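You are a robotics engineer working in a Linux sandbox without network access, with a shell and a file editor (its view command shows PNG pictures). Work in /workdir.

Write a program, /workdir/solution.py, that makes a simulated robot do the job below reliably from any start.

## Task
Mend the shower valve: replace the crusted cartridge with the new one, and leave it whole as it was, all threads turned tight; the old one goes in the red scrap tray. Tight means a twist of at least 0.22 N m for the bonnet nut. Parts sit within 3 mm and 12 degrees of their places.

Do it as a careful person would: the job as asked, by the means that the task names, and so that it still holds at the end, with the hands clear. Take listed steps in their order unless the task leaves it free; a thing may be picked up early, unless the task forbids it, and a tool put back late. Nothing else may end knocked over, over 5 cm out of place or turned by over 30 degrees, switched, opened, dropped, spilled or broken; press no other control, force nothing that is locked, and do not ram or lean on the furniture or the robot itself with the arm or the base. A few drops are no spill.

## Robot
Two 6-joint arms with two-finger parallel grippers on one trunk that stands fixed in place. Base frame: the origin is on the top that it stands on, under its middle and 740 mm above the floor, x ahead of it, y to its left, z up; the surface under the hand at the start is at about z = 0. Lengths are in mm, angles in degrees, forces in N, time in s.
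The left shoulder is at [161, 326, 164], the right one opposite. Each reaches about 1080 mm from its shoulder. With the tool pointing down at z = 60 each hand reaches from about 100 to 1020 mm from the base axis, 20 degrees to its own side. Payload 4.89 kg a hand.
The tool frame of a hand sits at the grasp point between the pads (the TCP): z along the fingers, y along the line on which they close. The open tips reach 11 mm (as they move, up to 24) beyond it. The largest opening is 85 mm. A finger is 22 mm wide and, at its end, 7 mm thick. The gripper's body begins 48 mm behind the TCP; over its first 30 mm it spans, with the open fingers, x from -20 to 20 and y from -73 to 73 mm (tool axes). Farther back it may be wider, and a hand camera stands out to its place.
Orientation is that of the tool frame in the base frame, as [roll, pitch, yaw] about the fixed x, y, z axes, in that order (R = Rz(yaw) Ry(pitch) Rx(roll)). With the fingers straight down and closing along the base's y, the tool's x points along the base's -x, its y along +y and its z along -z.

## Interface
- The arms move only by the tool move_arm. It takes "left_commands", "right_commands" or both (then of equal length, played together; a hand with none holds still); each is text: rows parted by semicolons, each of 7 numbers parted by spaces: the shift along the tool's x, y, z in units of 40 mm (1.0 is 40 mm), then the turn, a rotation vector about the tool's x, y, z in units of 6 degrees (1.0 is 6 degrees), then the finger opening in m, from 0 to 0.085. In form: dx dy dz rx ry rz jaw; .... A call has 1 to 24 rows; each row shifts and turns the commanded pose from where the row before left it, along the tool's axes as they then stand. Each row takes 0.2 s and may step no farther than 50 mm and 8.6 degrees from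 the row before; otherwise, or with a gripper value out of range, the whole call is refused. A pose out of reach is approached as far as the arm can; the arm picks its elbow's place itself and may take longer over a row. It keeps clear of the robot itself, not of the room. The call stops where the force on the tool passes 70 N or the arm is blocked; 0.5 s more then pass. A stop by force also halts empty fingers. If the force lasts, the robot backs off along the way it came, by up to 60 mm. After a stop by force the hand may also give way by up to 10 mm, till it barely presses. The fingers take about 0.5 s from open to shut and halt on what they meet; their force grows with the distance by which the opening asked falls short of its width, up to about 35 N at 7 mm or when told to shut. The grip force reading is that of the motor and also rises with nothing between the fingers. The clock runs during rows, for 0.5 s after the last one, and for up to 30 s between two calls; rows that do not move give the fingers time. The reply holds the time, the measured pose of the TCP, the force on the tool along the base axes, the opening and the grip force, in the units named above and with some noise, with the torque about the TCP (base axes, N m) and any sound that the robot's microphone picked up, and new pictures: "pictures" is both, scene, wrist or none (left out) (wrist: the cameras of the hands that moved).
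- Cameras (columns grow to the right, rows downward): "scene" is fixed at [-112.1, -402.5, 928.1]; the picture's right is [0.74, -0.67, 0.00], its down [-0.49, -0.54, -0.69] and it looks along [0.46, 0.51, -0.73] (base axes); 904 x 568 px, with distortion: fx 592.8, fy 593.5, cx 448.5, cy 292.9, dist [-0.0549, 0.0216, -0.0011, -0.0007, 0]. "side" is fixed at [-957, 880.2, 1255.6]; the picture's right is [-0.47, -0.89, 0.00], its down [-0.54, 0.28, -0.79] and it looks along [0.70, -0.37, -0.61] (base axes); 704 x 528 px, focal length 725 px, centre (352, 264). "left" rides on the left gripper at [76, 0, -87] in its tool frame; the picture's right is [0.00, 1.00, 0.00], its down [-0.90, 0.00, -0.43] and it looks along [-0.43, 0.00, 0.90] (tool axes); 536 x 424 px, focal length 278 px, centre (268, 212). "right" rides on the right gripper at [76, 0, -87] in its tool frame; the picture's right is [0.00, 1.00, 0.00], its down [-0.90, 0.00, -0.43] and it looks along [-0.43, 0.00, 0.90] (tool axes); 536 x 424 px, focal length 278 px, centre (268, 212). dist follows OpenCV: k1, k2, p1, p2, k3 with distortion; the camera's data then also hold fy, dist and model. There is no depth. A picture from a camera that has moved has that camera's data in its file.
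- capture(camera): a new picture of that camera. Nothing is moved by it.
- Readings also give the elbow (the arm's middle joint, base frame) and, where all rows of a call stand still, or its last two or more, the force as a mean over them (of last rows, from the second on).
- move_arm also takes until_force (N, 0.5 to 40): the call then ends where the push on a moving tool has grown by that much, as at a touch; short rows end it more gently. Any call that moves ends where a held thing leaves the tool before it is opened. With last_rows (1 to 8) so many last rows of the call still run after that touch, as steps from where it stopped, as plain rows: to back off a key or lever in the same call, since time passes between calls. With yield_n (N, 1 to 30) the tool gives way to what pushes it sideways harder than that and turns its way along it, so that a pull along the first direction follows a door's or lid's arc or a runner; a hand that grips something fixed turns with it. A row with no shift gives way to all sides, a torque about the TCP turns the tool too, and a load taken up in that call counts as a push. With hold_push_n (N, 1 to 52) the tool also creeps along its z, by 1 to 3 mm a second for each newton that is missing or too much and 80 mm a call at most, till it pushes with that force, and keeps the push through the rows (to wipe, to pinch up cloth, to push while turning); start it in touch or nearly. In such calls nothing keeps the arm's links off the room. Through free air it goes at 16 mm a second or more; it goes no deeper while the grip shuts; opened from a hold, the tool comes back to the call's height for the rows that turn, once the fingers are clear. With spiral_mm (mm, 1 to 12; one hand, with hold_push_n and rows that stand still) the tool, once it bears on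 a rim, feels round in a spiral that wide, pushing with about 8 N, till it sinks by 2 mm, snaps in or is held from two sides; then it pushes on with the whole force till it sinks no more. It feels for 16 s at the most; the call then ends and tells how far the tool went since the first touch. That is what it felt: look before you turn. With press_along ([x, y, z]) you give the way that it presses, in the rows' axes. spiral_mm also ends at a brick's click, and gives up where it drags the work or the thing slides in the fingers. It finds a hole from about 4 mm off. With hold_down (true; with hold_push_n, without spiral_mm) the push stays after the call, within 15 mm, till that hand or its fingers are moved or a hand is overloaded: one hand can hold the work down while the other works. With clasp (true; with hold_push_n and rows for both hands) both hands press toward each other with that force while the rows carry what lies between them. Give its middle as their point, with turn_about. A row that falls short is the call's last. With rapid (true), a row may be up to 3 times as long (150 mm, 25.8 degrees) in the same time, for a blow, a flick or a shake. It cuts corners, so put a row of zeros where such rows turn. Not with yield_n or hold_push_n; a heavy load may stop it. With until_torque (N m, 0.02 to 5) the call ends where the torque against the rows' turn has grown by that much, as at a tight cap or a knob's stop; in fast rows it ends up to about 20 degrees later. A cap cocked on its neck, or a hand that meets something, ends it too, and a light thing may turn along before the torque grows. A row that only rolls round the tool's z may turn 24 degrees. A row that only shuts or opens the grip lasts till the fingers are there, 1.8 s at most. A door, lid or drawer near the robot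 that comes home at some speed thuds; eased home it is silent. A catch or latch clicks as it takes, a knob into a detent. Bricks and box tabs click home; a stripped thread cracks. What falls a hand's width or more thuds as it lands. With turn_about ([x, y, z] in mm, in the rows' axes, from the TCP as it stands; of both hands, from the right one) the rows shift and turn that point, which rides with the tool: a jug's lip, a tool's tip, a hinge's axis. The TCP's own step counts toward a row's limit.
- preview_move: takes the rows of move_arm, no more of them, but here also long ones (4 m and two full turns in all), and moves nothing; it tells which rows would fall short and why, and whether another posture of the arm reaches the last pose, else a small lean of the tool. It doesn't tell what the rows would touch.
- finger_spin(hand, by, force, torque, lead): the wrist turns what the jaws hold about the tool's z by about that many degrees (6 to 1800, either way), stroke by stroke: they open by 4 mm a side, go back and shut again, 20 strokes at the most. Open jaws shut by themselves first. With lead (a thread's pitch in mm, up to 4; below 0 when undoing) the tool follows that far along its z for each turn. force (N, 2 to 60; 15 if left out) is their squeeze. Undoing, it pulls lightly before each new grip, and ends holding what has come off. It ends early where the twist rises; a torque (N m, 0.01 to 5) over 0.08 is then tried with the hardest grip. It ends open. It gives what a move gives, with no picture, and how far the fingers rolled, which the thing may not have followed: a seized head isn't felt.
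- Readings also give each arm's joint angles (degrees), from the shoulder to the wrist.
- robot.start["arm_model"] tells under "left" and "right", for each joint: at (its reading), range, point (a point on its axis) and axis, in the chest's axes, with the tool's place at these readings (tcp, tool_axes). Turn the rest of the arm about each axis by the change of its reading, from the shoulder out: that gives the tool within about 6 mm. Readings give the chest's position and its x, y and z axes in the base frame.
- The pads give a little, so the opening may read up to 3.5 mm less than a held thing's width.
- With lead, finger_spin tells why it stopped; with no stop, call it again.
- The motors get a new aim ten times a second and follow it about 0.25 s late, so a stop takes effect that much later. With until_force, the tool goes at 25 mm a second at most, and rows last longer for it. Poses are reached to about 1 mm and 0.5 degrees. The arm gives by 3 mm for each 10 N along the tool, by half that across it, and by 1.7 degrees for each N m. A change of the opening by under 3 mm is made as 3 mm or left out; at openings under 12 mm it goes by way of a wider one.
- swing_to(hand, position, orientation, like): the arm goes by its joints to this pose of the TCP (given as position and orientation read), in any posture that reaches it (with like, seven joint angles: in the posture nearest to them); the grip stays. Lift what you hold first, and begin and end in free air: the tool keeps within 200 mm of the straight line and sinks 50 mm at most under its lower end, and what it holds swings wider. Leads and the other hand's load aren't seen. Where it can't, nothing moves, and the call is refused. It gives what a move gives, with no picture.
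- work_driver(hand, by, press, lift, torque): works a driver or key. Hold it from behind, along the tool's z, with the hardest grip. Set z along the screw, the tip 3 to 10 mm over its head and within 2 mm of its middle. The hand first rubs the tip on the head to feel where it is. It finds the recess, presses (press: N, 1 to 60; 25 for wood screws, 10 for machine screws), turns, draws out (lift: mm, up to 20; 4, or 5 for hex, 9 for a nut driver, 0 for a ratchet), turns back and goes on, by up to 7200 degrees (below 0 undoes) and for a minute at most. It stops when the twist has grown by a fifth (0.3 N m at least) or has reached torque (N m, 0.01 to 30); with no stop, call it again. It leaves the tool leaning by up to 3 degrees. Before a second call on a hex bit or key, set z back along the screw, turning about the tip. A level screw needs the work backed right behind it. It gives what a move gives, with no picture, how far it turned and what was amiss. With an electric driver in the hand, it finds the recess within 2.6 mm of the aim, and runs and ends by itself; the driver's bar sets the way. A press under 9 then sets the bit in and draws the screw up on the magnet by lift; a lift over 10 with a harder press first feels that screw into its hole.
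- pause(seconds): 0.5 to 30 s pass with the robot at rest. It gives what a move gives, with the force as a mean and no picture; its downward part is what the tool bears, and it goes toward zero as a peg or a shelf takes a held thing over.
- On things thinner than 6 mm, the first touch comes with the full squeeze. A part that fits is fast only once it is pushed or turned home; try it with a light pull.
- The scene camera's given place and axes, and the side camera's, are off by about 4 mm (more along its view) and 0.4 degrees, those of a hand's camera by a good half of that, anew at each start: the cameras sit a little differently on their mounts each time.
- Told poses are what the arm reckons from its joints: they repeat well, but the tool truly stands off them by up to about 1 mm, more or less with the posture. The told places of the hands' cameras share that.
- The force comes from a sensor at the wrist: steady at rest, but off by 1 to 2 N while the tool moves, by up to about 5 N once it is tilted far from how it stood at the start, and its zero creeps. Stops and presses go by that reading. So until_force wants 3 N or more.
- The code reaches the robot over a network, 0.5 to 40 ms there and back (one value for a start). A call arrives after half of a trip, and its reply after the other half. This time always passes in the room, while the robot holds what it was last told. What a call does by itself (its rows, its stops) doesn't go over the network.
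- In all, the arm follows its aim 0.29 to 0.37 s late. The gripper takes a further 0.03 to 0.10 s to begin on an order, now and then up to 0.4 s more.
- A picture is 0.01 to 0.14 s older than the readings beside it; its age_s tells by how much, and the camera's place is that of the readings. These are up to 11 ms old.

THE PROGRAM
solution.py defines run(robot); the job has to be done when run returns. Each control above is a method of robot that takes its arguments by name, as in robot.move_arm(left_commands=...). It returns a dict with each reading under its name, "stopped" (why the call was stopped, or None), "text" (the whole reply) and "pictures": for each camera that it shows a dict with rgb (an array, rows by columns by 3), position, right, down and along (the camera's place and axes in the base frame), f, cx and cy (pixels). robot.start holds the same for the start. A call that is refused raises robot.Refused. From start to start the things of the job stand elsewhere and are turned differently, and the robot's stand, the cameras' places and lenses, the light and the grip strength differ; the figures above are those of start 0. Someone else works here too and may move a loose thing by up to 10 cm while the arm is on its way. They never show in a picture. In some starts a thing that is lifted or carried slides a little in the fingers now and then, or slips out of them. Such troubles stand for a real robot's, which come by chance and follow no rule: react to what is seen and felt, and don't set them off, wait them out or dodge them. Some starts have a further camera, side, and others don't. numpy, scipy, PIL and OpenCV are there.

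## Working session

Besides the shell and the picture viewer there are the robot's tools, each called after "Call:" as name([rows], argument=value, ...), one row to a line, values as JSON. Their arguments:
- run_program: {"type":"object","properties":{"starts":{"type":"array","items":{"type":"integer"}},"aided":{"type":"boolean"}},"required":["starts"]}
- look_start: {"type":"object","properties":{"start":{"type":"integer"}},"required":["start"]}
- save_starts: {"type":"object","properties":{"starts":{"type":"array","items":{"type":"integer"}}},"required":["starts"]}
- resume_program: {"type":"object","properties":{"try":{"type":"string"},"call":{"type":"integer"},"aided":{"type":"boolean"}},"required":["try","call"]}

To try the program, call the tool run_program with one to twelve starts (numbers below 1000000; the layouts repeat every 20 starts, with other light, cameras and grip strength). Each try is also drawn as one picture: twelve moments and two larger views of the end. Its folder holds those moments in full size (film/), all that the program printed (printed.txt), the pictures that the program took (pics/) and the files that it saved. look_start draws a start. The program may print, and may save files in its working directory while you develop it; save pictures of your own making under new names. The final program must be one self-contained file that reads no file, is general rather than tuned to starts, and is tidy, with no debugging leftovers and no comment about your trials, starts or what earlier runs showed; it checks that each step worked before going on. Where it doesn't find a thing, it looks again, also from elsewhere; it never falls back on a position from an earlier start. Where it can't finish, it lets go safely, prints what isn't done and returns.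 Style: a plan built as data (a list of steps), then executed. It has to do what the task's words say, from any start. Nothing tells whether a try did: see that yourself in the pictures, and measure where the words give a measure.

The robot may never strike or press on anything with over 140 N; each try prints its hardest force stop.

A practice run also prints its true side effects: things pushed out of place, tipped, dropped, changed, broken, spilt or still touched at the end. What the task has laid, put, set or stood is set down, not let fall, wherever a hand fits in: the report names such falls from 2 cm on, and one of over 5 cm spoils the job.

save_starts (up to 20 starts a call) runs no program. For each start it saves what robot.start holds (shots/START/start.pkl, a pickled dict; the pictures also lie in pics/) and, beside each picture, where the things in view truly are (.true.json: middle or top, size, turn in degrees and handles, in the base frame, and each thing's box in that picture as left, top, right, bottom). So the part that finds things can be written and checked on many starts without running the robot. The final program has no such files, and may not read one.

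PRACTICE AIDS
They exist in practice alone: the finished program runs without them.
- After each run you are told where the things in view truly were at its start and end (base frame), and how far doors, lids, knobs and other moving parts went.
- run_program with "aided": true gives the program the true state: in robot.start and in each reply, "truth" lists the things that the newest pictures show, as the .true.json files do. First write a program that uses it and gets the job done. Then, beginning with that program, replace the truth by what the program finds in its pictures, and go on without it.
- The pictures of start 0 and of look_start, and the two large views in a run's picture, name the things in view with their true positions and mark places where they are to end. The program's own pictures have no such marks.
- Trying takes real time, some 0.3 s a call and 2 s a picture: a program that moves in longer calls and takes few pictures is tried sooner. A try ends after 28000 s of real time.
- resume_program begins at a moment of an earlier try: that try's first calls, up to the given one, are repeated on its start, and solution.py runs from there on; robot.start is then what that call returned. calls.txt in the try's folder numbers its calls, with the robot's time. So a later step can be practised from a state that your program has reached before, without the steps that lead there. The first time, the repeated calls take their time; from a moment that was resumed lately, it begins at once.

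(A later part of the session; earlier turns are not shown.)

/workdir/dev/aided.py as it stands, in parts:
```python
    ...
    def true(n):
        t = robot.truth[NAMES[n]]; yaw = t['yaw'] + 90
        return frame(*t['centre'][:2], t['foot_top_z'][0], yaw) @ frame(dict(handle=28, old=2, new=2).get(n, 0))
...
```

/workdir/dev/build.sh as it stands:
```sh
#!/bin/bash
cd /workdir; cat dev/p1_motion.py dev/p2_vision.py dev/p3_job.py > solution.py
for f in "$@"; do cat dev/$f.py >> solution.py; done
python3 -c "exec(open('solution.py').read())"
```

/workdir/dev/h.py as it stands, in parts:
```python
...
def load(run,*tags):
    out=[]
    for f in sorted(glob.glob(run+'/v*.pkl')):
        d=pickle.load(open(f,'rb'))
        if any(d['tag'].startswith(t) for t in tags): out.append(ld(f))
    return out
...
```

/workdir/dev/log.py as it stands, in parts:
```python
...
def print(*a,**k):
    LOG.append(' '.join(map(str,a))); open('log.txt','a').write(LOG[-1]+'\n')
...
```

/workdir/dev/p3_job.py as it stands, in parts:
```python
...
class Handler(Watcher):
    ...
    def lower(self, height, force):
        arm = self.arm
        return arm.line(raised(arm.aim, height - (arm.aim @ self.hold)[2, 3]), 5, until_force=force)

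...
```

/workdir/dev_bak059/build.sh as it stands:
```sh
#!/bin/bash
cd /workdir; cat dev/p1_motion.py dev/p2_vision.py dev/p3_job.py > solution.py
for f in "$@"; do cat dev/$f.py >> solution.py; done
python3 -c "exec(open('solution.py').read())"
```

View /workdir/dev/ends060.png

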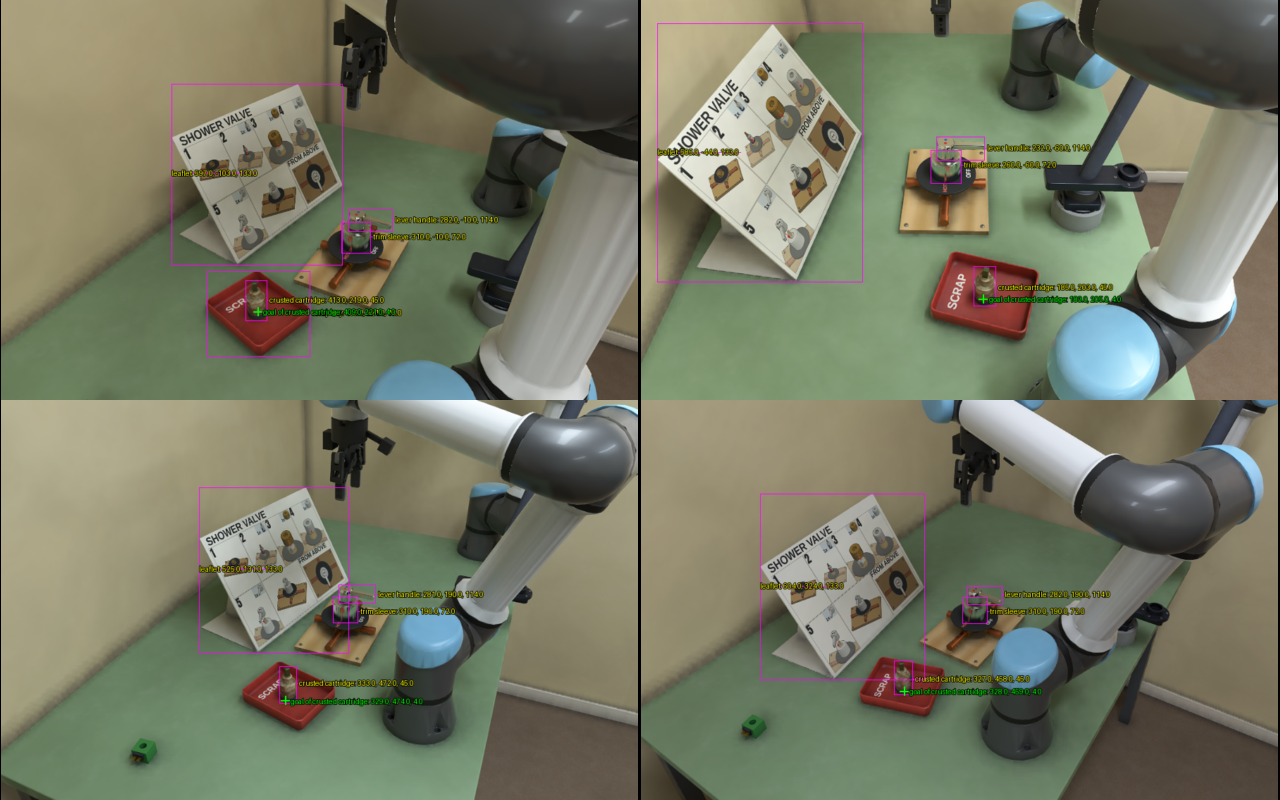

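```bash
cd /workdir; cp solution.py dev/final060.py; dev/build.sh spy log; cat dev/spy.py
```

```text
# ---- development only -------------------------------------------------------------------------
import pickle, time
np.set_printoptions(precision=2, suppress=True, linewidth=160)
class Spy:
    def __init__(s, robot):
        s.r, s.start, s.Refused, s.n, s.tag, s.truth, s.time = robot, robot.start, robot.Refused, 0, '', {}, 0
        s.note(robot.start); s.calls = 0; s.hook = None
    def note(s, rep):
        for t in rep.get('truth') or []: s.truth[t['name']] = t
        s.time = rep.get('time', s.time)
    def __getattr__(s, name):
        def call(**kw):
            rep = getattr(s.r, name)(**kw); s.note(rep); s.calls += 1
            for cam, pic in (rep.get('pictures') or {}).items():
                if cam in ('left', 'right') and cam + '_position' in rep:
                    s.n += 1
                    d = dict(png=cv2.imencode('.png', pic['rgb'][:, :, ::-1])[1], cam=cam, tag=s.tag, truth=rep.get('truth'), call=s.calls,
                             p=rep[cam + '_position'], o=rep[cam + '_orientation'], w=rep[cam + '_gripper_width'], f=pic['f'], cx=pic['cx'], cy=pic['cy'])
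                    pickle.dump(d, open('v%03d.pkl' % s.n, 'wb'))
            if 'text' in rep and name != 'preview_move':
                extra = [l for l in rep['text'].split('\n') if not l.startswith(('left_', 'right_', 'chest', 'time', 'left joints', 'right joints', 'stopped in row', 'taken', 'stops so far', 'head pan'))]
                if extra: print('   [%d %.0fs %s]' % (s.calls, s.time, name), ' | '.join(extra)[:230])
            if s.hook: s.hook(name, rep)
            return rep
        return call
```

Call:
run_program(starts=[1000], aided=true)

```text
start 1000: the program ran to its end; ended at 745 s after 455 calls; force stops 0; side effects: none; picture: runs/061_start1000/film.png
truly, at the start (base frame, mm): new cartridge middle [189.0, -6.0, 41.0], turned -137.0 degrees; lever handle middle [182.0, 190.0, 113.0], turned -90.0 degrees; trim sleeve middle [210.0, 190.0, 72.0], turned -90.0 degrees; red scrap tray top [240.0, 428.0, 4.0], turned -74.0 degrees; scrap tray middle [240.0, 428.0, 15.0], turned -74.0 degrees; green coil middle [410.0, 730.0, 14.0], turned -173.0 degrees; leaflet middle [508.0, 85.0, 133.0], turned -76.0 degrees
truly, at the end (base frame, mm): new cartridge middle [208.0, 190.0, 77.0], turned -90.0 degrees; lever handle middle [182.0, 190.0, 113.0], turned -90.0 degrees; trim sleeve middle [210.0, 190.0, 72.0], turned -90.0 degrees; crusted cartridge middle [288.0, 416.0, 45.0], turned 77.0 degrees; red scrap tray top [240.0, 428.0, 4.0], turned -74.0 degrees; leaflet middle [508.0, 85.0, 133.0], turned -76.0 degrees; scrap tray middle [240.0, 428.0, 15.0], turned -74.0 degrees
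the valve is mended | calls 455 time 745.0 cpu 51 | troubles 1
```

```bash
cd /workdir; grep -n "scrap" -A45 runs/061_start1000/log.txt | sed -n 30,130p | cut -c1-260; grep -n trouble runs/061_start1000/log.txt; sed -n 215,300p runs/060_start1000/calls.txt | tr '\n' ';'; ls runs/060_start1000/pics | sed -n 30,70p | tr '\n' ' '
```

```text
32-    choose_grasps(nut, <210.2 190.0 55.0 y0 t0>, [84]) -> [22]  [c117 v35 1.7s] tool <210.2 190.0 80.0 y15 t0> w54
33-    unscrew(55.00) -> None  [c183 v37 0.1s] 
34-    lower(-6.00, 5) -> True  [c191 v39 0.0s] at <351.7 80.1 -0.5 y-0 t0> F [ 0.  -0.3 -0.1]
35-    recognise(nut, [352.  80.   0.], [2]) -> (0.89, <352.0 80.3 0.6 y-1 t0>)  [c200 v42 0.0s] v42
36-    locate(nut) -> <352.2 80.3 0.0 y0 t0>  [c200 v42 0.6s] mid [352.19  80.3   16.15] TRUE [352.0, 80.0, 16.0] y-31.0 t0
37:put the crusted cartridge in the scrap tray
38-    recognise(tray, [241.53 430.45   0.  ], [2]) -> (0.86, <240.7 428.2 -4.2 y18 t1>)  [c206 v44 0.0s] v44
39-    locate(tray) -> <240.4 428.7 -0.0 y16 t0>  [c206 v44 0.5s] mid [240.45 428.72  15.  ] TRUE [240.0, 428.0, 4.0] y16.0 tNone
40-    recognise(old cartridge, [210.21 190.    36.  ], [2]) -> (0.90, <210.6 189.8 36.2 y0 t0>)  [c213 v46 0.0s] v46
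41-    locate(old cartridge) -> <210.2 190.0 36.0 y0 t0>  [c213 v46 0.5s] mid [208.46 190.    77.2 ] TRUE [208.0, 190.0, 77.0] y0.0 t0
42-    choose_grasps(old cartridge, <210.2 190.0 36.0 y0 t0>, [180]) -> [8]  [c213 v46 1.1s] tool <210.2 190.0 92.0 y0 t0> w35
43-      travel False <210.2 190.0 140.0 y0 t0> -> <278.8 440.1 100.5 y-164 t0> 1.0s
44-      travel False <210.2 190.0 140.0 y0 t0> -> <278.8 439.7 100.5 y-14 t0> 0.9s
45-    lower(-2.00, 5) -> True  [c261 v50 0.0s] at <285.9 416.3 3.9 y167 t0> F [0.4 0.1 0.9]
46-   [267 386s move_arm] left hand out of reach, approached as far as the arm can: row 2 (row 2: the arm would meet the robot's body; short by 1.0 mm and 3.0 degrees)
47-    locate(tray) raised, calls 264-269 TRUE [240.0, 428.0, 4.0] y16.0 tNone
48-  trouble: the arm fell short
49-    let_go() -> None  [c271 v51 0.0s] 
50-    recognise(tray, [240.45 428.72  -0.  ], [2]) -> (0.78, <239.7 426.4 -0.8 y17 t4>)  [c277 v53 0.0s] v53
51-    locate(tray) -> <238.7 425.9 -0.0 y16 t0>  [c277 v53 0.5s] mid [238.67 425.93  15.  ] TRUE [240.0, 428.0, 4.0] y16.0 tNone
52-    recognise(old cartridge, [285.84 415.87   4.  ], [2]) -> (0.82, <285.6 416.4 4.6 y167 t0>)  [c283 v55 0.0s] v55
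53-    locate(old cartridge) -> <285.6 416.4 4.6 y167 t0>  [c283 v55 0.5s] mid [287.6  415.97  45.76] TRUE [288.0, 416.0, 45.0] y167.0 t0
54-put the new cartridge in
55-    recognise(new cartridge, [190.79  -7.21   0.  ], [3]) -> (0.78, <190.5 -7.3 0.4 y-47 t0>)  [c294 v58 0.1s] v58
56-    locate(new cartridge) -> <190.5 -7.3 0.0 y-47 t0>  [c294 v58 0.7s] mid [189.28  -6.    41.2 ] TRUE [189.0, -6.0, 41.0] y-47.0 t0
57-    choose_grasps(new cartridge, <190.5 -7.3 0.0 y-47 t0>, [1]) -> [6]  [c294 v58 0.1s] tool <190.5 -7.3 56.0 y-47 t0> w35
58-    lower(31.00, 10) -> True  [c310 v62 0.0s] at <210.7 190.3 36.2 y-0 t0> F [-0.2 -0.3  1. ]
59-    recognise(new cartridge, [210.21 190.    36.  ], [3]) -> (0.89, <210.4 190.2 36.6 y0 t0>)  [c321 v65 0.1s] v65
60-    locate(new cartridge) -> <210.2 190.0 36.0 y0 t0>  [c321 v65 0.6s] mid [208.46 190.    77.2 ] TRUE [208.0, 190.0, 77.0] y0.0 t0
61-    choose_grasps(new cartridge, <210.2 190.0 36.0 y0 t0>, [1]) -> [8]  [c321 v65 0.1s] tool <210.2 190.0 92.0 y0 t0> w35
62-    press(new cartridge, <210.2 190.0 36.0 y0 t0>) -> 35.40  [c326 v65 0.1s] TRUE [208.0, 190.0, 77.0] y0.0 t0
63-screw the bonnet nut on tight
64-    recognise(nut, [352.19  80.3    0.  ], [2]) -> (0.89, <352.0 80.2 0.3 y-0 t0>)  [c332 v67 0.0s] v67
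65-    locate(nut) -> <352.1 80.2 0.0 y0 t0>  [c332 v67 0.6s] mid [352.13  80.25  16.15] TRUE [352.0, 80.0, 16.0] y-31.0 t0
66-    choose_grasps(nut, <352.1 80.2 0.0 y0 t0>, [12]) -> [22]  [c332 v67 0.3s] tool <352.1 80.2 25.0 y15 t0> w54
67-    lower(55.00, 10) -> True  [c348 v71 0.0s] at <210.4 190.1 60.7 y0 t0> F [-2.1  1.1  3. ]
68-    recognise(nut, [210.21 190.    60.  ], [2]) -> (0.89, <210.6 190.0 61.3 y-0 t1>)  [c356 v73 0.0s] v73
69-    locate(nut) -> <210.2 190.0 61.3 y0 t0>  [c356 v73 0.5s] mid [210.21 190.    77.41] TRUE [210.0, 190.0, 76.0] y-30.0 t0
70-    choose_grasps(nut, <210.2 190.0 61.3 y0 t0>, [1]) -> [22]  [c356 v73 0.1s] tool <210.2 190.0 86.3 y-60 t0> w54
71-   [363 595s finger_spin] fingers rolled: 1020.0 | strokes: 7
72-    spin(<210.2 190.0 61.3 y0 t0>) -> False  [c364 v75 0.0s] <210.0 189.9 82.6 y-180 t0>
73-   [365 620s finger_spin] fingers rolled: 67.0 | strokes: 3 | stopped: the twist at the wrist rose to the torque asked for
74-    spin(<210.2 190.0 61.3 y0 t0>) -> True  [c366 v75 0.0s] <210.0 190.6 82.7 y-91 t0>
75-    pull() -> 0.94  [c370 v75 0.0s] grip 70.8
76-    pull() -> 0.65  [c374 v75 0.0s] grip 71.2
77-    choose_grasps(nut, <210.2 190.0 61.3 y0 t0>, [1]) -> [22]  [c375 v75 0.1s] tool <210.2 190.0 86.3 y-105 t0> w54
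78-    press(nut, <210.2 190.0 61.3 y0 t0>) -> 54.73  [c380 v75 0.1s] TRUE [210.0, 190.0, 71.0] y-51.0 t0
79-put the sleeve back
80-    recognise(sleeve, [439.87 392.38   0.  ], [2]) -> (0.87, <439.8 392.6 0.2 y0 t1>)  [c387 v77 0.0s] v77
81-    locate(sleeve) -> <440.1 392.3 0.0 y0 t0>  [c387 v77 0.7s] mid [440.06 392.27  22.15] TRUE [440.0, 392.0, 22.0] y0.0 t0
82-    choose_grasps(sleeve, <440.1 392.3 0.0 y0 t0>, [12]) -> [18]  [c387 v77 0.3s] tool <440.1 392.3 30.0 y-180 t0> w60
48:  trouble: the arm fell short
215 369.6 s move_arm;216 370.4 s move_arm;217 370.9 s preview_move;218 374.7 s move_arm;219 375.5 s move_arm;220 375.6 s preview_move;221 378.8 s move_arm;222 379.7 s move_arm;223 381.1 s preview_move;224 381.1 s preview_move;225 383.5 s move_arm;226 384.4 s move_arm;227 388.1 s move_arm;228 388.9 s move_arm;229 390.0 s move_arm;230 391.1 s move_arm;231 393.7 s move_arm;232 394.6 s move_arm;233 395.0 s preview_move;234 395.0 s preview_move;235 395.0 s preview_move;236 395.0 s preview_move;237 395.5 s preview_move;238 395.5 s preview_move;239 395.5 s preview_move;240 395.5 s preview_move;241 395.6 s preview_move;242 395.6 s preview_move;243 395.6 s preview_move;244 395.6 s preview_move;245 395.9 s preview_move;246 395.9 s preview_move;247 395.9 s preview_move;248 395.9 s preview_move;249 396.1 s preview_move;250 396.1 s preview_move;251 396.1 s preview_move;252 396.1 s preview_move;253 396.5 s preview_move;254 396.5 s preview_move;255 396.5 s preview_move;256 396.5 s preview_move;257 396.7 s preview_move;258 396.7 s preview_move;259 396.7 s preview_move;260 396.7 s preview_move;261 397.0 s preview_move;262 397.0 s preview_move;263 397.0 s preview_move;264 397.0 s preview_move;265 397.4 s preview_move;266 397.4 s preview_move;267 397.4 s preview_move;268 397.4 s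 preview_move;269 397.6 s preview_move;270 397.6 s preview_move;271 397.6 s preview_move;272 397.6 s preview_move;273 399.0 s preview_move;274 399.0 s preview_move;275 399.0 s preview_move;276 399.0 s preview_move;277 399.4 s preview_move;278 399.4 s preview_move;279 399.4 s preview_move;280 399.4 s preview_move;281 399.5 s preview_move;282 399.5 s preview_move;283 403.6 s move_arm;284 404.4 s move_arm;285 405.4 s move_arm;286 408.1 s move_arm;287 409.0 s move_arm;288 410.2 s move_arm;289 412.2 s move_arm;290 412.5 s preview_move;291 414.2 s move_arm;292 415.8 s move_arm;293 417.5 s move_arm;294 419.7 s move_arm;295 420.1 s preview_move;296 424.7 s move_arm;297 425.5 s move_arm;298 425.6 s preview_move;299 425.6 s preview_move;300 425.7 s preview_move;047_left.png 050_left.json 050_left.png 054_left.json 054_left.png 058_left.json 058_left.png 062_left.json 062_left.png 066_left.json 066_left.png 070_left.json 070_left.png 075_left.json 075_left.png 077_left.json 077_left.png 082_left.json 082_left.png 087_left.json 087_left.png 090_left.json 090_left.png 096_left.json 096_left.png 099_left.json 099_left.png 103_left.json 103_left.png 108_left.json 108_left.png 112_left.json 112_left.png 115_left.json 115_left.png 119_left.json 119_left.png 127_left.json 127_left.png 130_left.json 130_left.png 
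```

```bash
cd /workdir; python3 - <<'E'
import glob,json,re
import numpy as np
rows=[]
for d in glob.glob('shots/*'):
    T={}
    for f in glob.glob(d+'/**/*.true.json',recursive=True):
        j=json.load(open(f)); j=j if isinstance(j,list) else j.get('things',j)
        for t in j: T[t['name']]=t
    def p(n):
        t=T.get(n); 
        return None if not t else np.array(t.get('centre') or t.get('top') or t.get('middle'))[:2]
    tr,sl,nc=p('red scrap tray'),p('trim sleeve'),p('new cartridge')
    if tr is not None: rows.append((np.hypot(*(tr-(60,420))),d,tr,sl,nc))
rows.sort(key=lambda r:r[0])
print(len(rows))
for r in rows[:12]: print(r)
print()
for r in sorted(rows,key=lambda r:(int(r[1].split('/')[1])%20,int(r[1].split('/')[1])))[:14]: print(r[1:])
E
grep -n "put the new" -A50 runs/059_start330/log.txt | cut -c1-220
```

```text
59
(np.float64(180.17769007288334), 'shots/100', array([240., 428.]), array([210., 190.]), array([189.,  -6.]))
(np.float64(180.17769007288334), 'shots/120', array([240., 428.]), array([210., 190.]), array([189.,  -6.]))
(np.float64(180.17769007288334), 'shots/0', array([240., 428.]), array([210., 190.]), array([189.,  -6.]))
(np.float64(181.46625030566977), 'shots/106', array([227., 349.]), array([310.,  90.]), array([213., -90.]))
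(np.float64(181.46625030566977), 'shots/6', array([227., 349.]), array([310.,  90.]), array([213., -90.]))
(np.float64(194.0103090044444), 'shots/108', array([254., 418.]), array([310., 140.]), array([ 280., -104.]))
(np.float64(194.0103090044444), 'shots/8', array([254., 418.]), array([310., 140.]), array([ 280., -104.]))
(np.float64(194.0103090044444), 'shots/128', array([254., 418.]), array([310., 140.]), array([ 280., -104.]))
(np.float64(210.00952359357422), 'shots/131', array([258., 350.]), array([310.,  40.]), array([ 317., -188.]))
(np.float64(210.00952359357422), 'shots/11', array([258., 350.]), array([310.,  40.]), array([ 317., -188.]))
(np.float64(210.00952359357422), 'shots/111', array([258., 350.]), array([310.,  40.]), array([ 317., -188.]))
(np.float64(230.63390904201404), 'shots/136', array([286., 374.]), array([210., 140.]), array([ 86., 145.]))

('shots/0', array([240., 428.]), array([210., 190.]), array([189.,  -6.]))
('shots/100', array([240., 428.]), array([210., 190.]), array([189.,  -6.]))
('shots/120', array([240., 428.]), array([210., 190.]), array([189.,  -6.]))
('shots/1', array([263., 282.]), array([310., -10.]), array([ 259., -267.]))
('shots/101', array([263., 282.]), array([310., -10.]), array([ 259., -267.]))
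('shots/121', array([263., 282.]), array([310., -10.]), array([ 259., -267.]))
('shots/2', array([409., 221.]), array([310., -10.]), array([ 171., -232.]))
('shots/102', array([409., 221.]), array([310., -10.]), array([ 171., -232.]))
('shots/122', array([409., 221.]), array([310., -10.]), array([ 171., -232.]))
('shots/3', array([183., 205.]), array([260., -60.]), array([ 341., -224.]))
('shots/103', array([183., 206.]), array([260., -60.]), array([ 342., -224.]))
('shots/123', array([183., 205.]), array([260., -60.]), array([ 341., -224.]))
('shots/4', array([329., 474.]), array([310., 190.]), array([324., -23.]))
('shots/104', array([329., 474.]), array([310., 190.]), array([324., -23.]))
57:put the new cartridge in
58-    recognise(new cartridge, [284.91 -90.56   0.  ], [3]) -> (0.87, <284.7 -90.4 0.6 y-166 t0>)  [c276 v63 0.1s] v63
59-    locate(new cartridge) -> <284.7 -90.4 0.0 y-166 t0>  [c276 v63 0.6s] mid [286.4  -89.95  41.2 ] TRUE [286.0, -90.0, 41.0] y-167.0 t0
60-    choose_grasps(new cartridge, <284.7 -90.4 0.0 y-166 t0>, [1]) -> [9]  [c276 v63 0.1s] tool <284.7 -90.4 56.0 y-166 t0> w35
61-    lower(31.00, 10) -> True  [c293 v67 0.0s] at <261.6 139.6 43.0 y-0 t0> F [ 3.4  0.  -1.5]
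62-    lower(31.00, 10) -> True  [c296 v68 0.0s] at <261.7 140.2 42.4 y-0 t0> F [2.1 0.1 1.1]
63-      held 0.71 0.69 moved [-7.07  0.47  7.32] tilt 5.7 w 34.4 v69 <261.8 140.1 42.5 y-0 t0>
64-    lower(31.00, 10) -> True  [c299 v69 0.0s] at <261.8 139.9 42.6 y-0 t0> F [ 1.1 -0.2  0.9]
65-      held 0.65 0.69 moved [-5.89  0.29  4.26] tilt 4.8 w 34.4 v70 <261.9 139.9 42.8 y-0 t0>
66-    lower(31.00, 10) -> True  [c302 v70 0.0s] at <262.0 139.9 42.5 y-0 t1> F [ 3.2 -0.5  0.7]
67-      held 0.64 0.70 moved [-5.39  0.35  3.92] tilt 4.9 w 34.4 v71 <262.0 139.9 42.6 y-0 t1>
68-  trouble: the new cartridge has slid in the fingers
69-      held 0.69 0.76 moved [-3.52  0.23  3.97] tilt 6.8 w 34.4 v72 <263.8 140.1 39.1 y-1 t5>
70-      held 0.65 0.90 moved [ 6.46 -0.09 -5.85] tilt 9.1 w 34.4 v73 <273.3 140.4 83.9 y-7 t2>
71-    lower(-6.00, 5) -> True  [c314 v74 0.0s] at <329.5 -192.1 -1.6 y0 t0> F [0.7 0.4 1.4]
72-    let_go() -> None  [c317 v75 1.6s] 
73-    recognise(new cartridge, [ 329.75 -192.      0.  ], [3]) -> (0.83, <328.5 -192.3 0.9 y-1 t0>)  [c326 v78 0.1s] v78
74-    locate(new cartridge) -> <328.5 -192.2 0.0 y-1 t0>  [c326 v78 0.7s] mid [ 326.73 -192.21   41.2 ] TRUE [327.0, -192.0, 41.0] y-1.0 t0
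75-    choose_grasps(new cartridge, <328.5 -192.2 0.0 y-1 t0>, [1]) -> [9]  [c326 v78 0.1s] tool <328.5 -192.2 56.0 y-1 t0> w35
76-    lower(31.00, 10) -> True  [c342 v82 0.0s] at <261.9 139.8 42.9 y-0 t0> F [ 2.9 -0.3 -1.5]
77-      held 0.67 0.72 moved [-7.67  0.19  6.96] tilt 0.7 w 34.4 v83 <261.8 139.8 43.0 y-0 t0>
78-    lower(31.00, 10) -> True  [c345 v83 0.0s] at <261.8 139.9 42.7 y-0 t0> F [0.2 0.3 1. ]
79-      held 0.68 0.74 moved [-8.2  -0.06  7.73] tilt 0.5 w 34.4 v84 <261.7 140.0 42.8 y-0 t0>
80-  trouble: the new cartridge has slid in the fingers
81-      held 0.74 0.74 moved [ 6.53 -0.07 -6.25] tilt 10.3 w 34.4 v85 <269.6 140.2 35.8 y6 t0>
82-      held 0.68 0.88 moved [ 7.57  0.08 -7.67] tilt 4.2 w 34.4 v86 <269.0 140.6 81.8 y6 t1>
83-    lower(-6.00, 5) -> True  [c357 v87 0.0s] at <329.9 -192.0 -0.1 y0 t0> F [-1.  -0.3  0.8]
84-    let_go() -> None  [c360 v88 1.7s] 
85-    recognise(new cartridge, [ 329.75 -192.      0.  ], [3]) -> (0.84, <330.0 -192.1 0.6 y0 t0>)  [c369 v91 0.1s] v91
86-    locate(new cartridge) -> <330.1 -192.1 0.0 y0 t0>  [c369 v91 0.6s] mid [ 328.3  -192.11   41.2 ] TRUE [328.0, -192.0, 41.0] y0.0 t0
87-    choose_grasps(new cartridge, <330.1 -192.1 0.0 y0 t0>, [1]) -> [9]  [c369 v91 0.1s] tool <330.1 -192.1 56.0 y0 t0> w35
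88-  trouble: stopped in row 17 (left hand): the held thing left the tool; the commanded pose is now the measured one
89-    let_go() -> None  [c385 v94 0.0s] 
90-    recognise(new cartridge, [276.75  60.2    0.  ], [3]) -> (0.90, <277.2 -13.0 18.5 y90 t90>)  [c394 v97 3.9s] v97
91-    recognise(new cartridge, [277.21 -13.01  18.54], [3]) -> (0.90, <277.1 -13.3 18.4 y90 t90>)  [c403 v100 3.4s] v100
92-    recognise(sleeve, [381.94 -64.75  -0.  ], [3]) -> (0.86, <380.0 -63.9 0.5 y0 t2>)  [c403 v100 0.1s] v100
93-    locate(new cartridge) -> <277.1 -13.3 18.4 y90 t90>  [c403 v100 8.3s] mid [275.61 -54.48  17.11] TRUE [275.0, -55.0, 17.0] y90.0 t90
94-    choose_grasps(new cartridge, <277.1 -13.3 18.4 y90 t90>, [216], False) -> [25]  [c403 v100 3.4s] tool <276.9 -47.8 26.8 y90 t45> w35
95-      confirm new cartridge 0.64 0.3 v102 TRUE [275.0, -55.0, 17.0] y90.0 t90
96-      held 0.42 0.44 moved [-8.67  0.1  14.97] tilt 5.3 w 38.4 v103 <276.5 -13.1 40.0 y-90 t90>
97-      held 0.45 0.55 moved [-7.92 -0.16 16.4 ] tilt 4.7 w 38.4 v104 <330.7 -192.0 22.5 y0 t0>
98-    lower(-6.00, 5) -> True  [c420 v104 0.0s] at <330.1 -192.3 -1.8 y0 t0> F [-0.7  2.4 -0.1]
99-      held 0.48 0.56 moved [-7.41 -0.03 15.45] tilt 4.8 w 38.4 v105 <330.1 -192.2 -1.8 y0 t0>
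100-    recognise(new cartridge, [ 329.75 -192.      0.  ], [3]) -> (0.77, <333.3 -189.3 0.8 y7 t0>)  [c432 v108 0.1s] v108
101-    locate(new cartridge) -> <333.1 -189.3 0.0 y100 t0>  [c432 v108 0.7s] mid [ 333.44 -191.01   41.2 ] TRUE [333.0, -191.0, 41.0] y101.0 t0
102-    choose_grasps(new cartridge, <333.1 -189.3 0.0 y100 t0>, [1]) -> [7]  [c432 v108 0.0s] tool <333.1 -189.3 56.0 y100 t0> w35
103-  trouble: stopped in row 10 (left hand): the held thing left the tool; the commanded pose is now the measured one
104-    let_go() -> None  [c448 v111 0.0s] 
105-    recognise(new cartridge, [306.63 -68.85   0.  ], [3]) -> (0.84, <316.8 -125.4 0.5 y-169 t0>)  [c458 v114 3.0s] v114
106-    recognise(new cartridge, [ 316.77 -125.36    0.52], [3]) -> (0.81, <316.7 -125.3 0.5 y97 t0>)  [c467 v117 3.2s] v117
107-    recognise(sleeve, [381.92 -64.34   0.  ], [3]) -> (0.88, <380.1 -65.1 0.7 y0 t3>)  [c467 v117 0.0s] v117
```

```bash
cd /workdir; grep -n "calibrate" runs/059_start330/log.txt | cut -c1-200; sed -n 107,135p runs/059_start330/log.txt | cut -c1-200; echo; for f in runs/0{39,4*,5*,6*}_start*/log.txt; do grep -H "lower(31.00" $f | awk -v f=$f '{for(i=1;i<=NF;i++) if($i=="at"){z=$(i+3)}; if (z>40) print}' ; done | cut -c1-170; echo; cat runs/0{39,4*,5*,6*}_start*/log.txt | grep -c "lower(31.00"; grep -h "calibrate" runs/05*/log.txt | sed 's/.*s\] //' | awk '{print $1,$2,$7,$8,$9,$10}' | tr '\n' ';'
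```

```text
8:    calibrate([4]) -> [4]  [c28 v8 0.8s] <259.9 140.0 0.0 y-180 t0> mount [ 2.38  0.9  -4.75]
    recognise(sleeve, [381.92 -64.34   0.  ], [3]) -> (0.88, <380.1 -65.1 0.7 y0 t3>)  [c467 v117 0.0s] v117
    recognise(nut, [ 208.01 -184.47    0.  ], [3]) -> (0.90, <207.8 -184.1 0.9 y2 t1>)  [c467 v117 0.1s] v117
    locate(new cartridge) -> <316.7 -125.3 0.0 y98 t0>  [c467 v117 7.5s] mid [ 316.88 -127.     41.2 ] TRUE [317.0, -127.0, 41.0] y98.0 t0
    choose_grasps(new cartridge, <316.7 -125.3 0.0 y98 t0>, [1]) -> [7]  [c467 v117 0.0s] tool <316.7 -125.3 56.0 y83 t0> w35
      held 0.75 0.76 moved [-0.64 -0.15  0.3 ] tilt 0.2 w 34.7 v120 <316.7 -125.1 21.4 y98 t0>
  trouble: stopped in row 8 (left hand): the held thing left the tool; the commanded pose is now the measured one
    let_go() -> None  [c484 v120 0.0s] 
    recognise(new cartridge, [298.95 -43.44   0.  ], [3]) -> (0.83, <297.4 -90.3 0.4 y111 t0>)  [c493 v123 3.1s] v123
    recognise(sleeve, [381.98 -64.45   0.  ], [3]) -> (0.88, <379.8 -64.1 0.5 y-0 t3>)  [c493 v123 0.0s] v123
    recognise(nut, [ 207.83 -184.66    0.  ], [3]) -> (0.91, <208.2 -184.3 0.3 y-3 t0>)  [c493 v123 0.0s] v123
    locate(new cartridge) -> <297.2 -90.3 0.0 y112 t0>  [c493 v123 3.9s] mid [297.84 -91.96  41.2 ] TRUE [298.0, -92.0, 41.0] y111.0 t0
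    choose_grasps(new cartridge, <297.2 -90.3 0.0 y112 t0>, [1]) -> [7]  [c493 v123 0.0s] tool <297.2 -90.3 56.0 y82 t0> w35
    lower(31.00, 10) -> True  [c510 v127 0.0s] at <260.5 139.5 36.0 y0 t0> F [0.  0.5 0.7]
    recognise(new cartridge, [259.93 140.01  36.  ], [3]) -> (0.88, <259.7 139.5 36.7 y-1 t0>)  [c521 v130 0.1s] v130
    locate(new cartridge) -> <259.9 140.0 36.0 y0 t0>  [c521 v130 0.6s] mid [258.18 140.01  77.2 ] TRUE [258.0, 140.0, 77.0] y0.0 t0
    choose_grasps(new cartridge, <259.9 140.0 36.0 y0 t0>, [1]) -> [9]  [c521 v130 0.1s] tool <259.9 140.0 92.0 y0 t0> w35
    press(new cartridge, <259.9 140.0 36.0 y0 t0>) -> 35.60  [c526 v130 0.1s] TRUE [258.0, 140.0, 77.0] y-1.0 t0
screw the bonnet nut on tight
    recognise(nut, [ 208.11 -184.45    0.  ], [2]) -> (0.90, <207.9 -183.5 0.4 y1 t1>)  [c532 v132 0.0s] v132
    locate(nut) -> <208.2 -183.8 0.0 y0 t0>  [c532 v132 0.5s] mid [ 208.19 -183.75   16.15] TRUE [208.0, -184.0, 16.0] y-30.0 t0
    choose_grasps(nut, <208.2 -183.8 0.0 y0 t0>, [12]) -> [22]  [c532 v132 0.3s] tool <208.2 -183.8 25.0 y90 t0> w54
    lower(55.00, 10) -> True  [c548 v136 0.0s] at <259.9 140.2 60.3 y0 t0> F [-0.8  0.2  1.2]
    recognise(nut, [259.93 140.01  60.  ], [2]) -> (0.85, <260.0 140.3 61.0 y1 t1>)  [c557 v138 0.0s] v138
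    locate(nut) -> <259.9 140.0 61.0 y0 t0>  [c557 v138 0.5s] mid [259.93 140.01  77.12] TRUE [260.0, 140.0, 76.0] y-30.0 t0
    choose_grasps(nut, <259.9 140.0 61.0 y0 t0>, [1]) -> [22]  [c557 v138 0.1s] tool <259.9 140.0 86.0 y-180 t0> w54
   [564 1007s finger_spin] fingers rolled: 900.0 | strokes: 6
    spin(<259.9 140.0 61.0 y0 t0>) -> False  [c565 v140 0.0s] <260.0 140.1 82.5 y-180 t0>
   [566 1043s finger_spin] fingers rolled: 187.0 | strokes: 4 | stopped: the twist at the wrist rose to the torque asked for
    spin(<259.9 140.0 61.0 y0 t0>) -> True  [c567 v140 0.0s] <259.8 140.2 80.6 y-28 t0>

runs/046_start27/log.txt:    lower(31.00, 10) -> True  [c413 v91 0.0s] at <312.0 -10.8 42.2 y-0 t0> F [4.4 1.3 0.1]
runs/046_start27/log.txt:    lower(31.00, 10) -> True  [c416 v92 0.0s] at <312.1 -10.8 42.0 y-0 t0> F [1.4 0.6 2.1]
runs/046_start27/log.txt:    lower(31.00, 10) -> True  [c419 v93 0.0s] at <312.1 -10.8 42.0 y-0 t0> F [-0.2 -0.3  1.8]
runs/046_start27/log.txt:    lower(31.00, 10) -> True  [c422 v94 0.0s] at <312.0 -10.7 42.2 y-0 t1> F [2.2 0.4 0.9]
runs/046_start27/log.txt:    lower(31.00, 10) -> True  [c425 v95 0.0s] at <312.0 -10.9 41.9 y-0 t0> F [-1.3 -0.3  1.6]
runs/046_start27/log.txt:    lower(31.00, 10) -> True  [c428 v96 0.0s] at <312.1 -10.6 41.2 y-3 t0> F [ 0.3  1.7 -0.5]
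runs/051_start202/log.txt:    lower(31.00, 10) -> True  [c280 v63 0.0s] at <309.7 -9.4 40.8 y0 t0> F [-0.6  0.5  1.4]
runs/055_start315/log.txt:    lower(31.00, 10) -> True  [c269 v62 0.0s] at <309.7 -9.7 43.8 y0 t0> F [0.8 0.2 1.9]
runs/055_start315/log.txt:    lower(31.00, 10) -> True  [c272 v63 0.0s] at <309.7 -9.7 43.7 y0 t0> F [0.5 0.2 1. ]
runs/055_start315/log.txt:    lower(31.00, 10) -> True  [c275 v64 0.0s] at <309.9 -10.0 43.8 y0 t0> F [ 0.2 -0.1  1. ]
runs/055_start315/log.txt:    lower(31.00, 10) -> True  [c278 v65 0.0s] at <309.8 -10.0 43.9 y0 t1> F [3.3 0.3 2.1]
runs/055_start315/log.txt:    lower(31.00, 10) -> True  [c281 v66 0.0s] at <311.8 -9.7 42.7 y0 t0> F [ 1.2  0.7 -0.2]
runs/059_start330/log.txt:    lower(31.00, 10) -> True  [c293 v67 0.0s] at <261.6 139.6 43.0 y-0 t0> F [ 3.4  0.  -1.5]
runs/059_start330/log.txt:    lower(31.00, 10) -> True  [c296 v68 0.0s] at <261.7 140.2 42.4 y-0 t0> F [2.1 0.1 1.1]
runs/059_start330/log.txt:    lower(31.00, 10) -> True  [c299 v69 0.0s] at <261.8 139.9 42.6 y-0 t0> F [ 1.1 -0.2  0.9]
runs/059_start330/log.txt:    lower(31.00, 10) -> True  [c302 v70 0.0s] at <262.0 139.9 42.5 y-0 t1> F [ 3.2 -0.5  0.7]
runs/059_start330/log.txt:    lower(31.00, 10) -> True  [c342 v82 0.0s] at <261.9 139.8 42.9 y-0 t0> F [ 2.9 -0.3 -1.5]
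runs/059_start330/log.txt:    lower(31.00, 10) -> True  [c345 v83 0.0s] at <261.8 139.9 42.7 y-0 t0> F [0.2 0.3 1. ]

92
<309.4 190.2 [-0.91 -1.78 -1.28] ;<310.1 -109.9 [-0.95 0.42 2.17] ;<209.7 190.3 [ 0.74 -0.41 -2.56];<210.1 190.1 [-1.68 0.71 0.88] ;<209.8 190.4 [ 0.61 -0.95 -2.53];<210.0 190.2 [-1.93 0.67 0.77] ;<209.6 190.4 [ 0.72 -0.98 -2.68];<210.1 190.1 [-1.8 0.71 0.83] ;<209.5 190.3 [ 0.71 -1.12 -2.41];<209.9 190.1 [-1.75 0.73 0.89] ;<209.6 190.5 [ 0.87 -0.89 -2.66];<309.9 -10.0 [ 2.75 -1.73 -4.03];<310.0 -9.6 [-0.53 -1.2 -3.29] ;<260.1 -60.2 [-3.24 -0.82 -0.13] ;<310.0 190.0 [-2.09 -1.89 3.47] ;<310.6 190.4 [ 0.74 -2.09 -2.5;<309.6 90.1 [ 1.91 2.71 -2.77];<310.1 -9.9 [-1.68 1.34 1.83] ;<309.8 139.8 [ 1.9 0.28 -4.7;<309.9 -109.8 [0.15 0.95 0.02] ;<260.2 139.7 [ 1.77 -0.53 -3.21];<310.1 40.2 [ 0.1 0.35 -3.65];<210.0 190.1 [-2.01 0.94 0.78] ;<209.4 190.4 [ 0.51 -0.89 -2.98];<210.0 190.2 [-2.12 1.03 0.82] ;<209.6 190.4 [ 0.56 -0.83 -2.72];<209.9 190.3 [-1.91 0.61 0.84] ;<209.8 190.5 [ 0.53 -0.4 -2.74];<210.0 190.1 [-2.03 0.25 0.71] ;<209.7 190.5 [ 0.74 -0.28 -2.71];<209.6 190.5 [ 0.65 -1.01 -2.62];<210.1 190.1 [-1.93 0.81 0.86] ;<209.6 190.3 [-2.25 -1.48 2.61] ;<259.8 -59.7 [-2.5 0.48 -0.85] ;<310.1 190.1 [-0.57 -0.37 1.5 ];<310.0 -109.8 [-2.36 0.39 1.03] ;<310.3 -110.2 [-2.51 0.55 0.82] ;<310.3 190.1 [ 0.15 -2.21 0.62];<260.1 -60.0 [-0.23 -0.29 -1.8 ];<309.9 -9.9 [-0.09 -0.35 -1.58] ;<209.6 139.6 [-1.83 -0.29 0.76] ;<310.0 -10.4 [-0.49 -0.59 2.24] ;<310.1 -110.3 [ 2.32 -0.06 -3.51];<260.1 -60.0 [ 1.02 0.64 -0.08];<309.8 90.0 [ 2.09 2.79 -2.78];<260.3 139.5 [ 1.68 -0.44 -3.1;<209.6 190.1 [-2.45 -1.16 2.35] ;<310.0 -109.9 [-2.3 0.5 0.92] ;<310.4 190.0 [ 0.16 -1.98 0.72];<260.0 -60.1 [-0.51 -0.1 -2.1 ];<309.9 89.9 [ 2.3 2.9 -2.69];<209.6 190.3 [-2.49 -1.2 2.49] ;<310.3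 189.9 [ 0.24 -2.05 0.54];<310.1 -10.0 [ 1.29 1.05 -2.28];<310.5 -10.2 [ 1.61 1.8 -2.85];<309.8 190.3 [ 0.72 -0.12 -3.17];<309.5 -9.1 [-0.12 -0.07 -0.8 ];<309.9 140.2 [-0.35 -0.44 -0.75] ;<259.9 140.0 [ 2.38 0.9 -4.75];<310.8 39.8 [ 0.21 0.16 -3.67];
```

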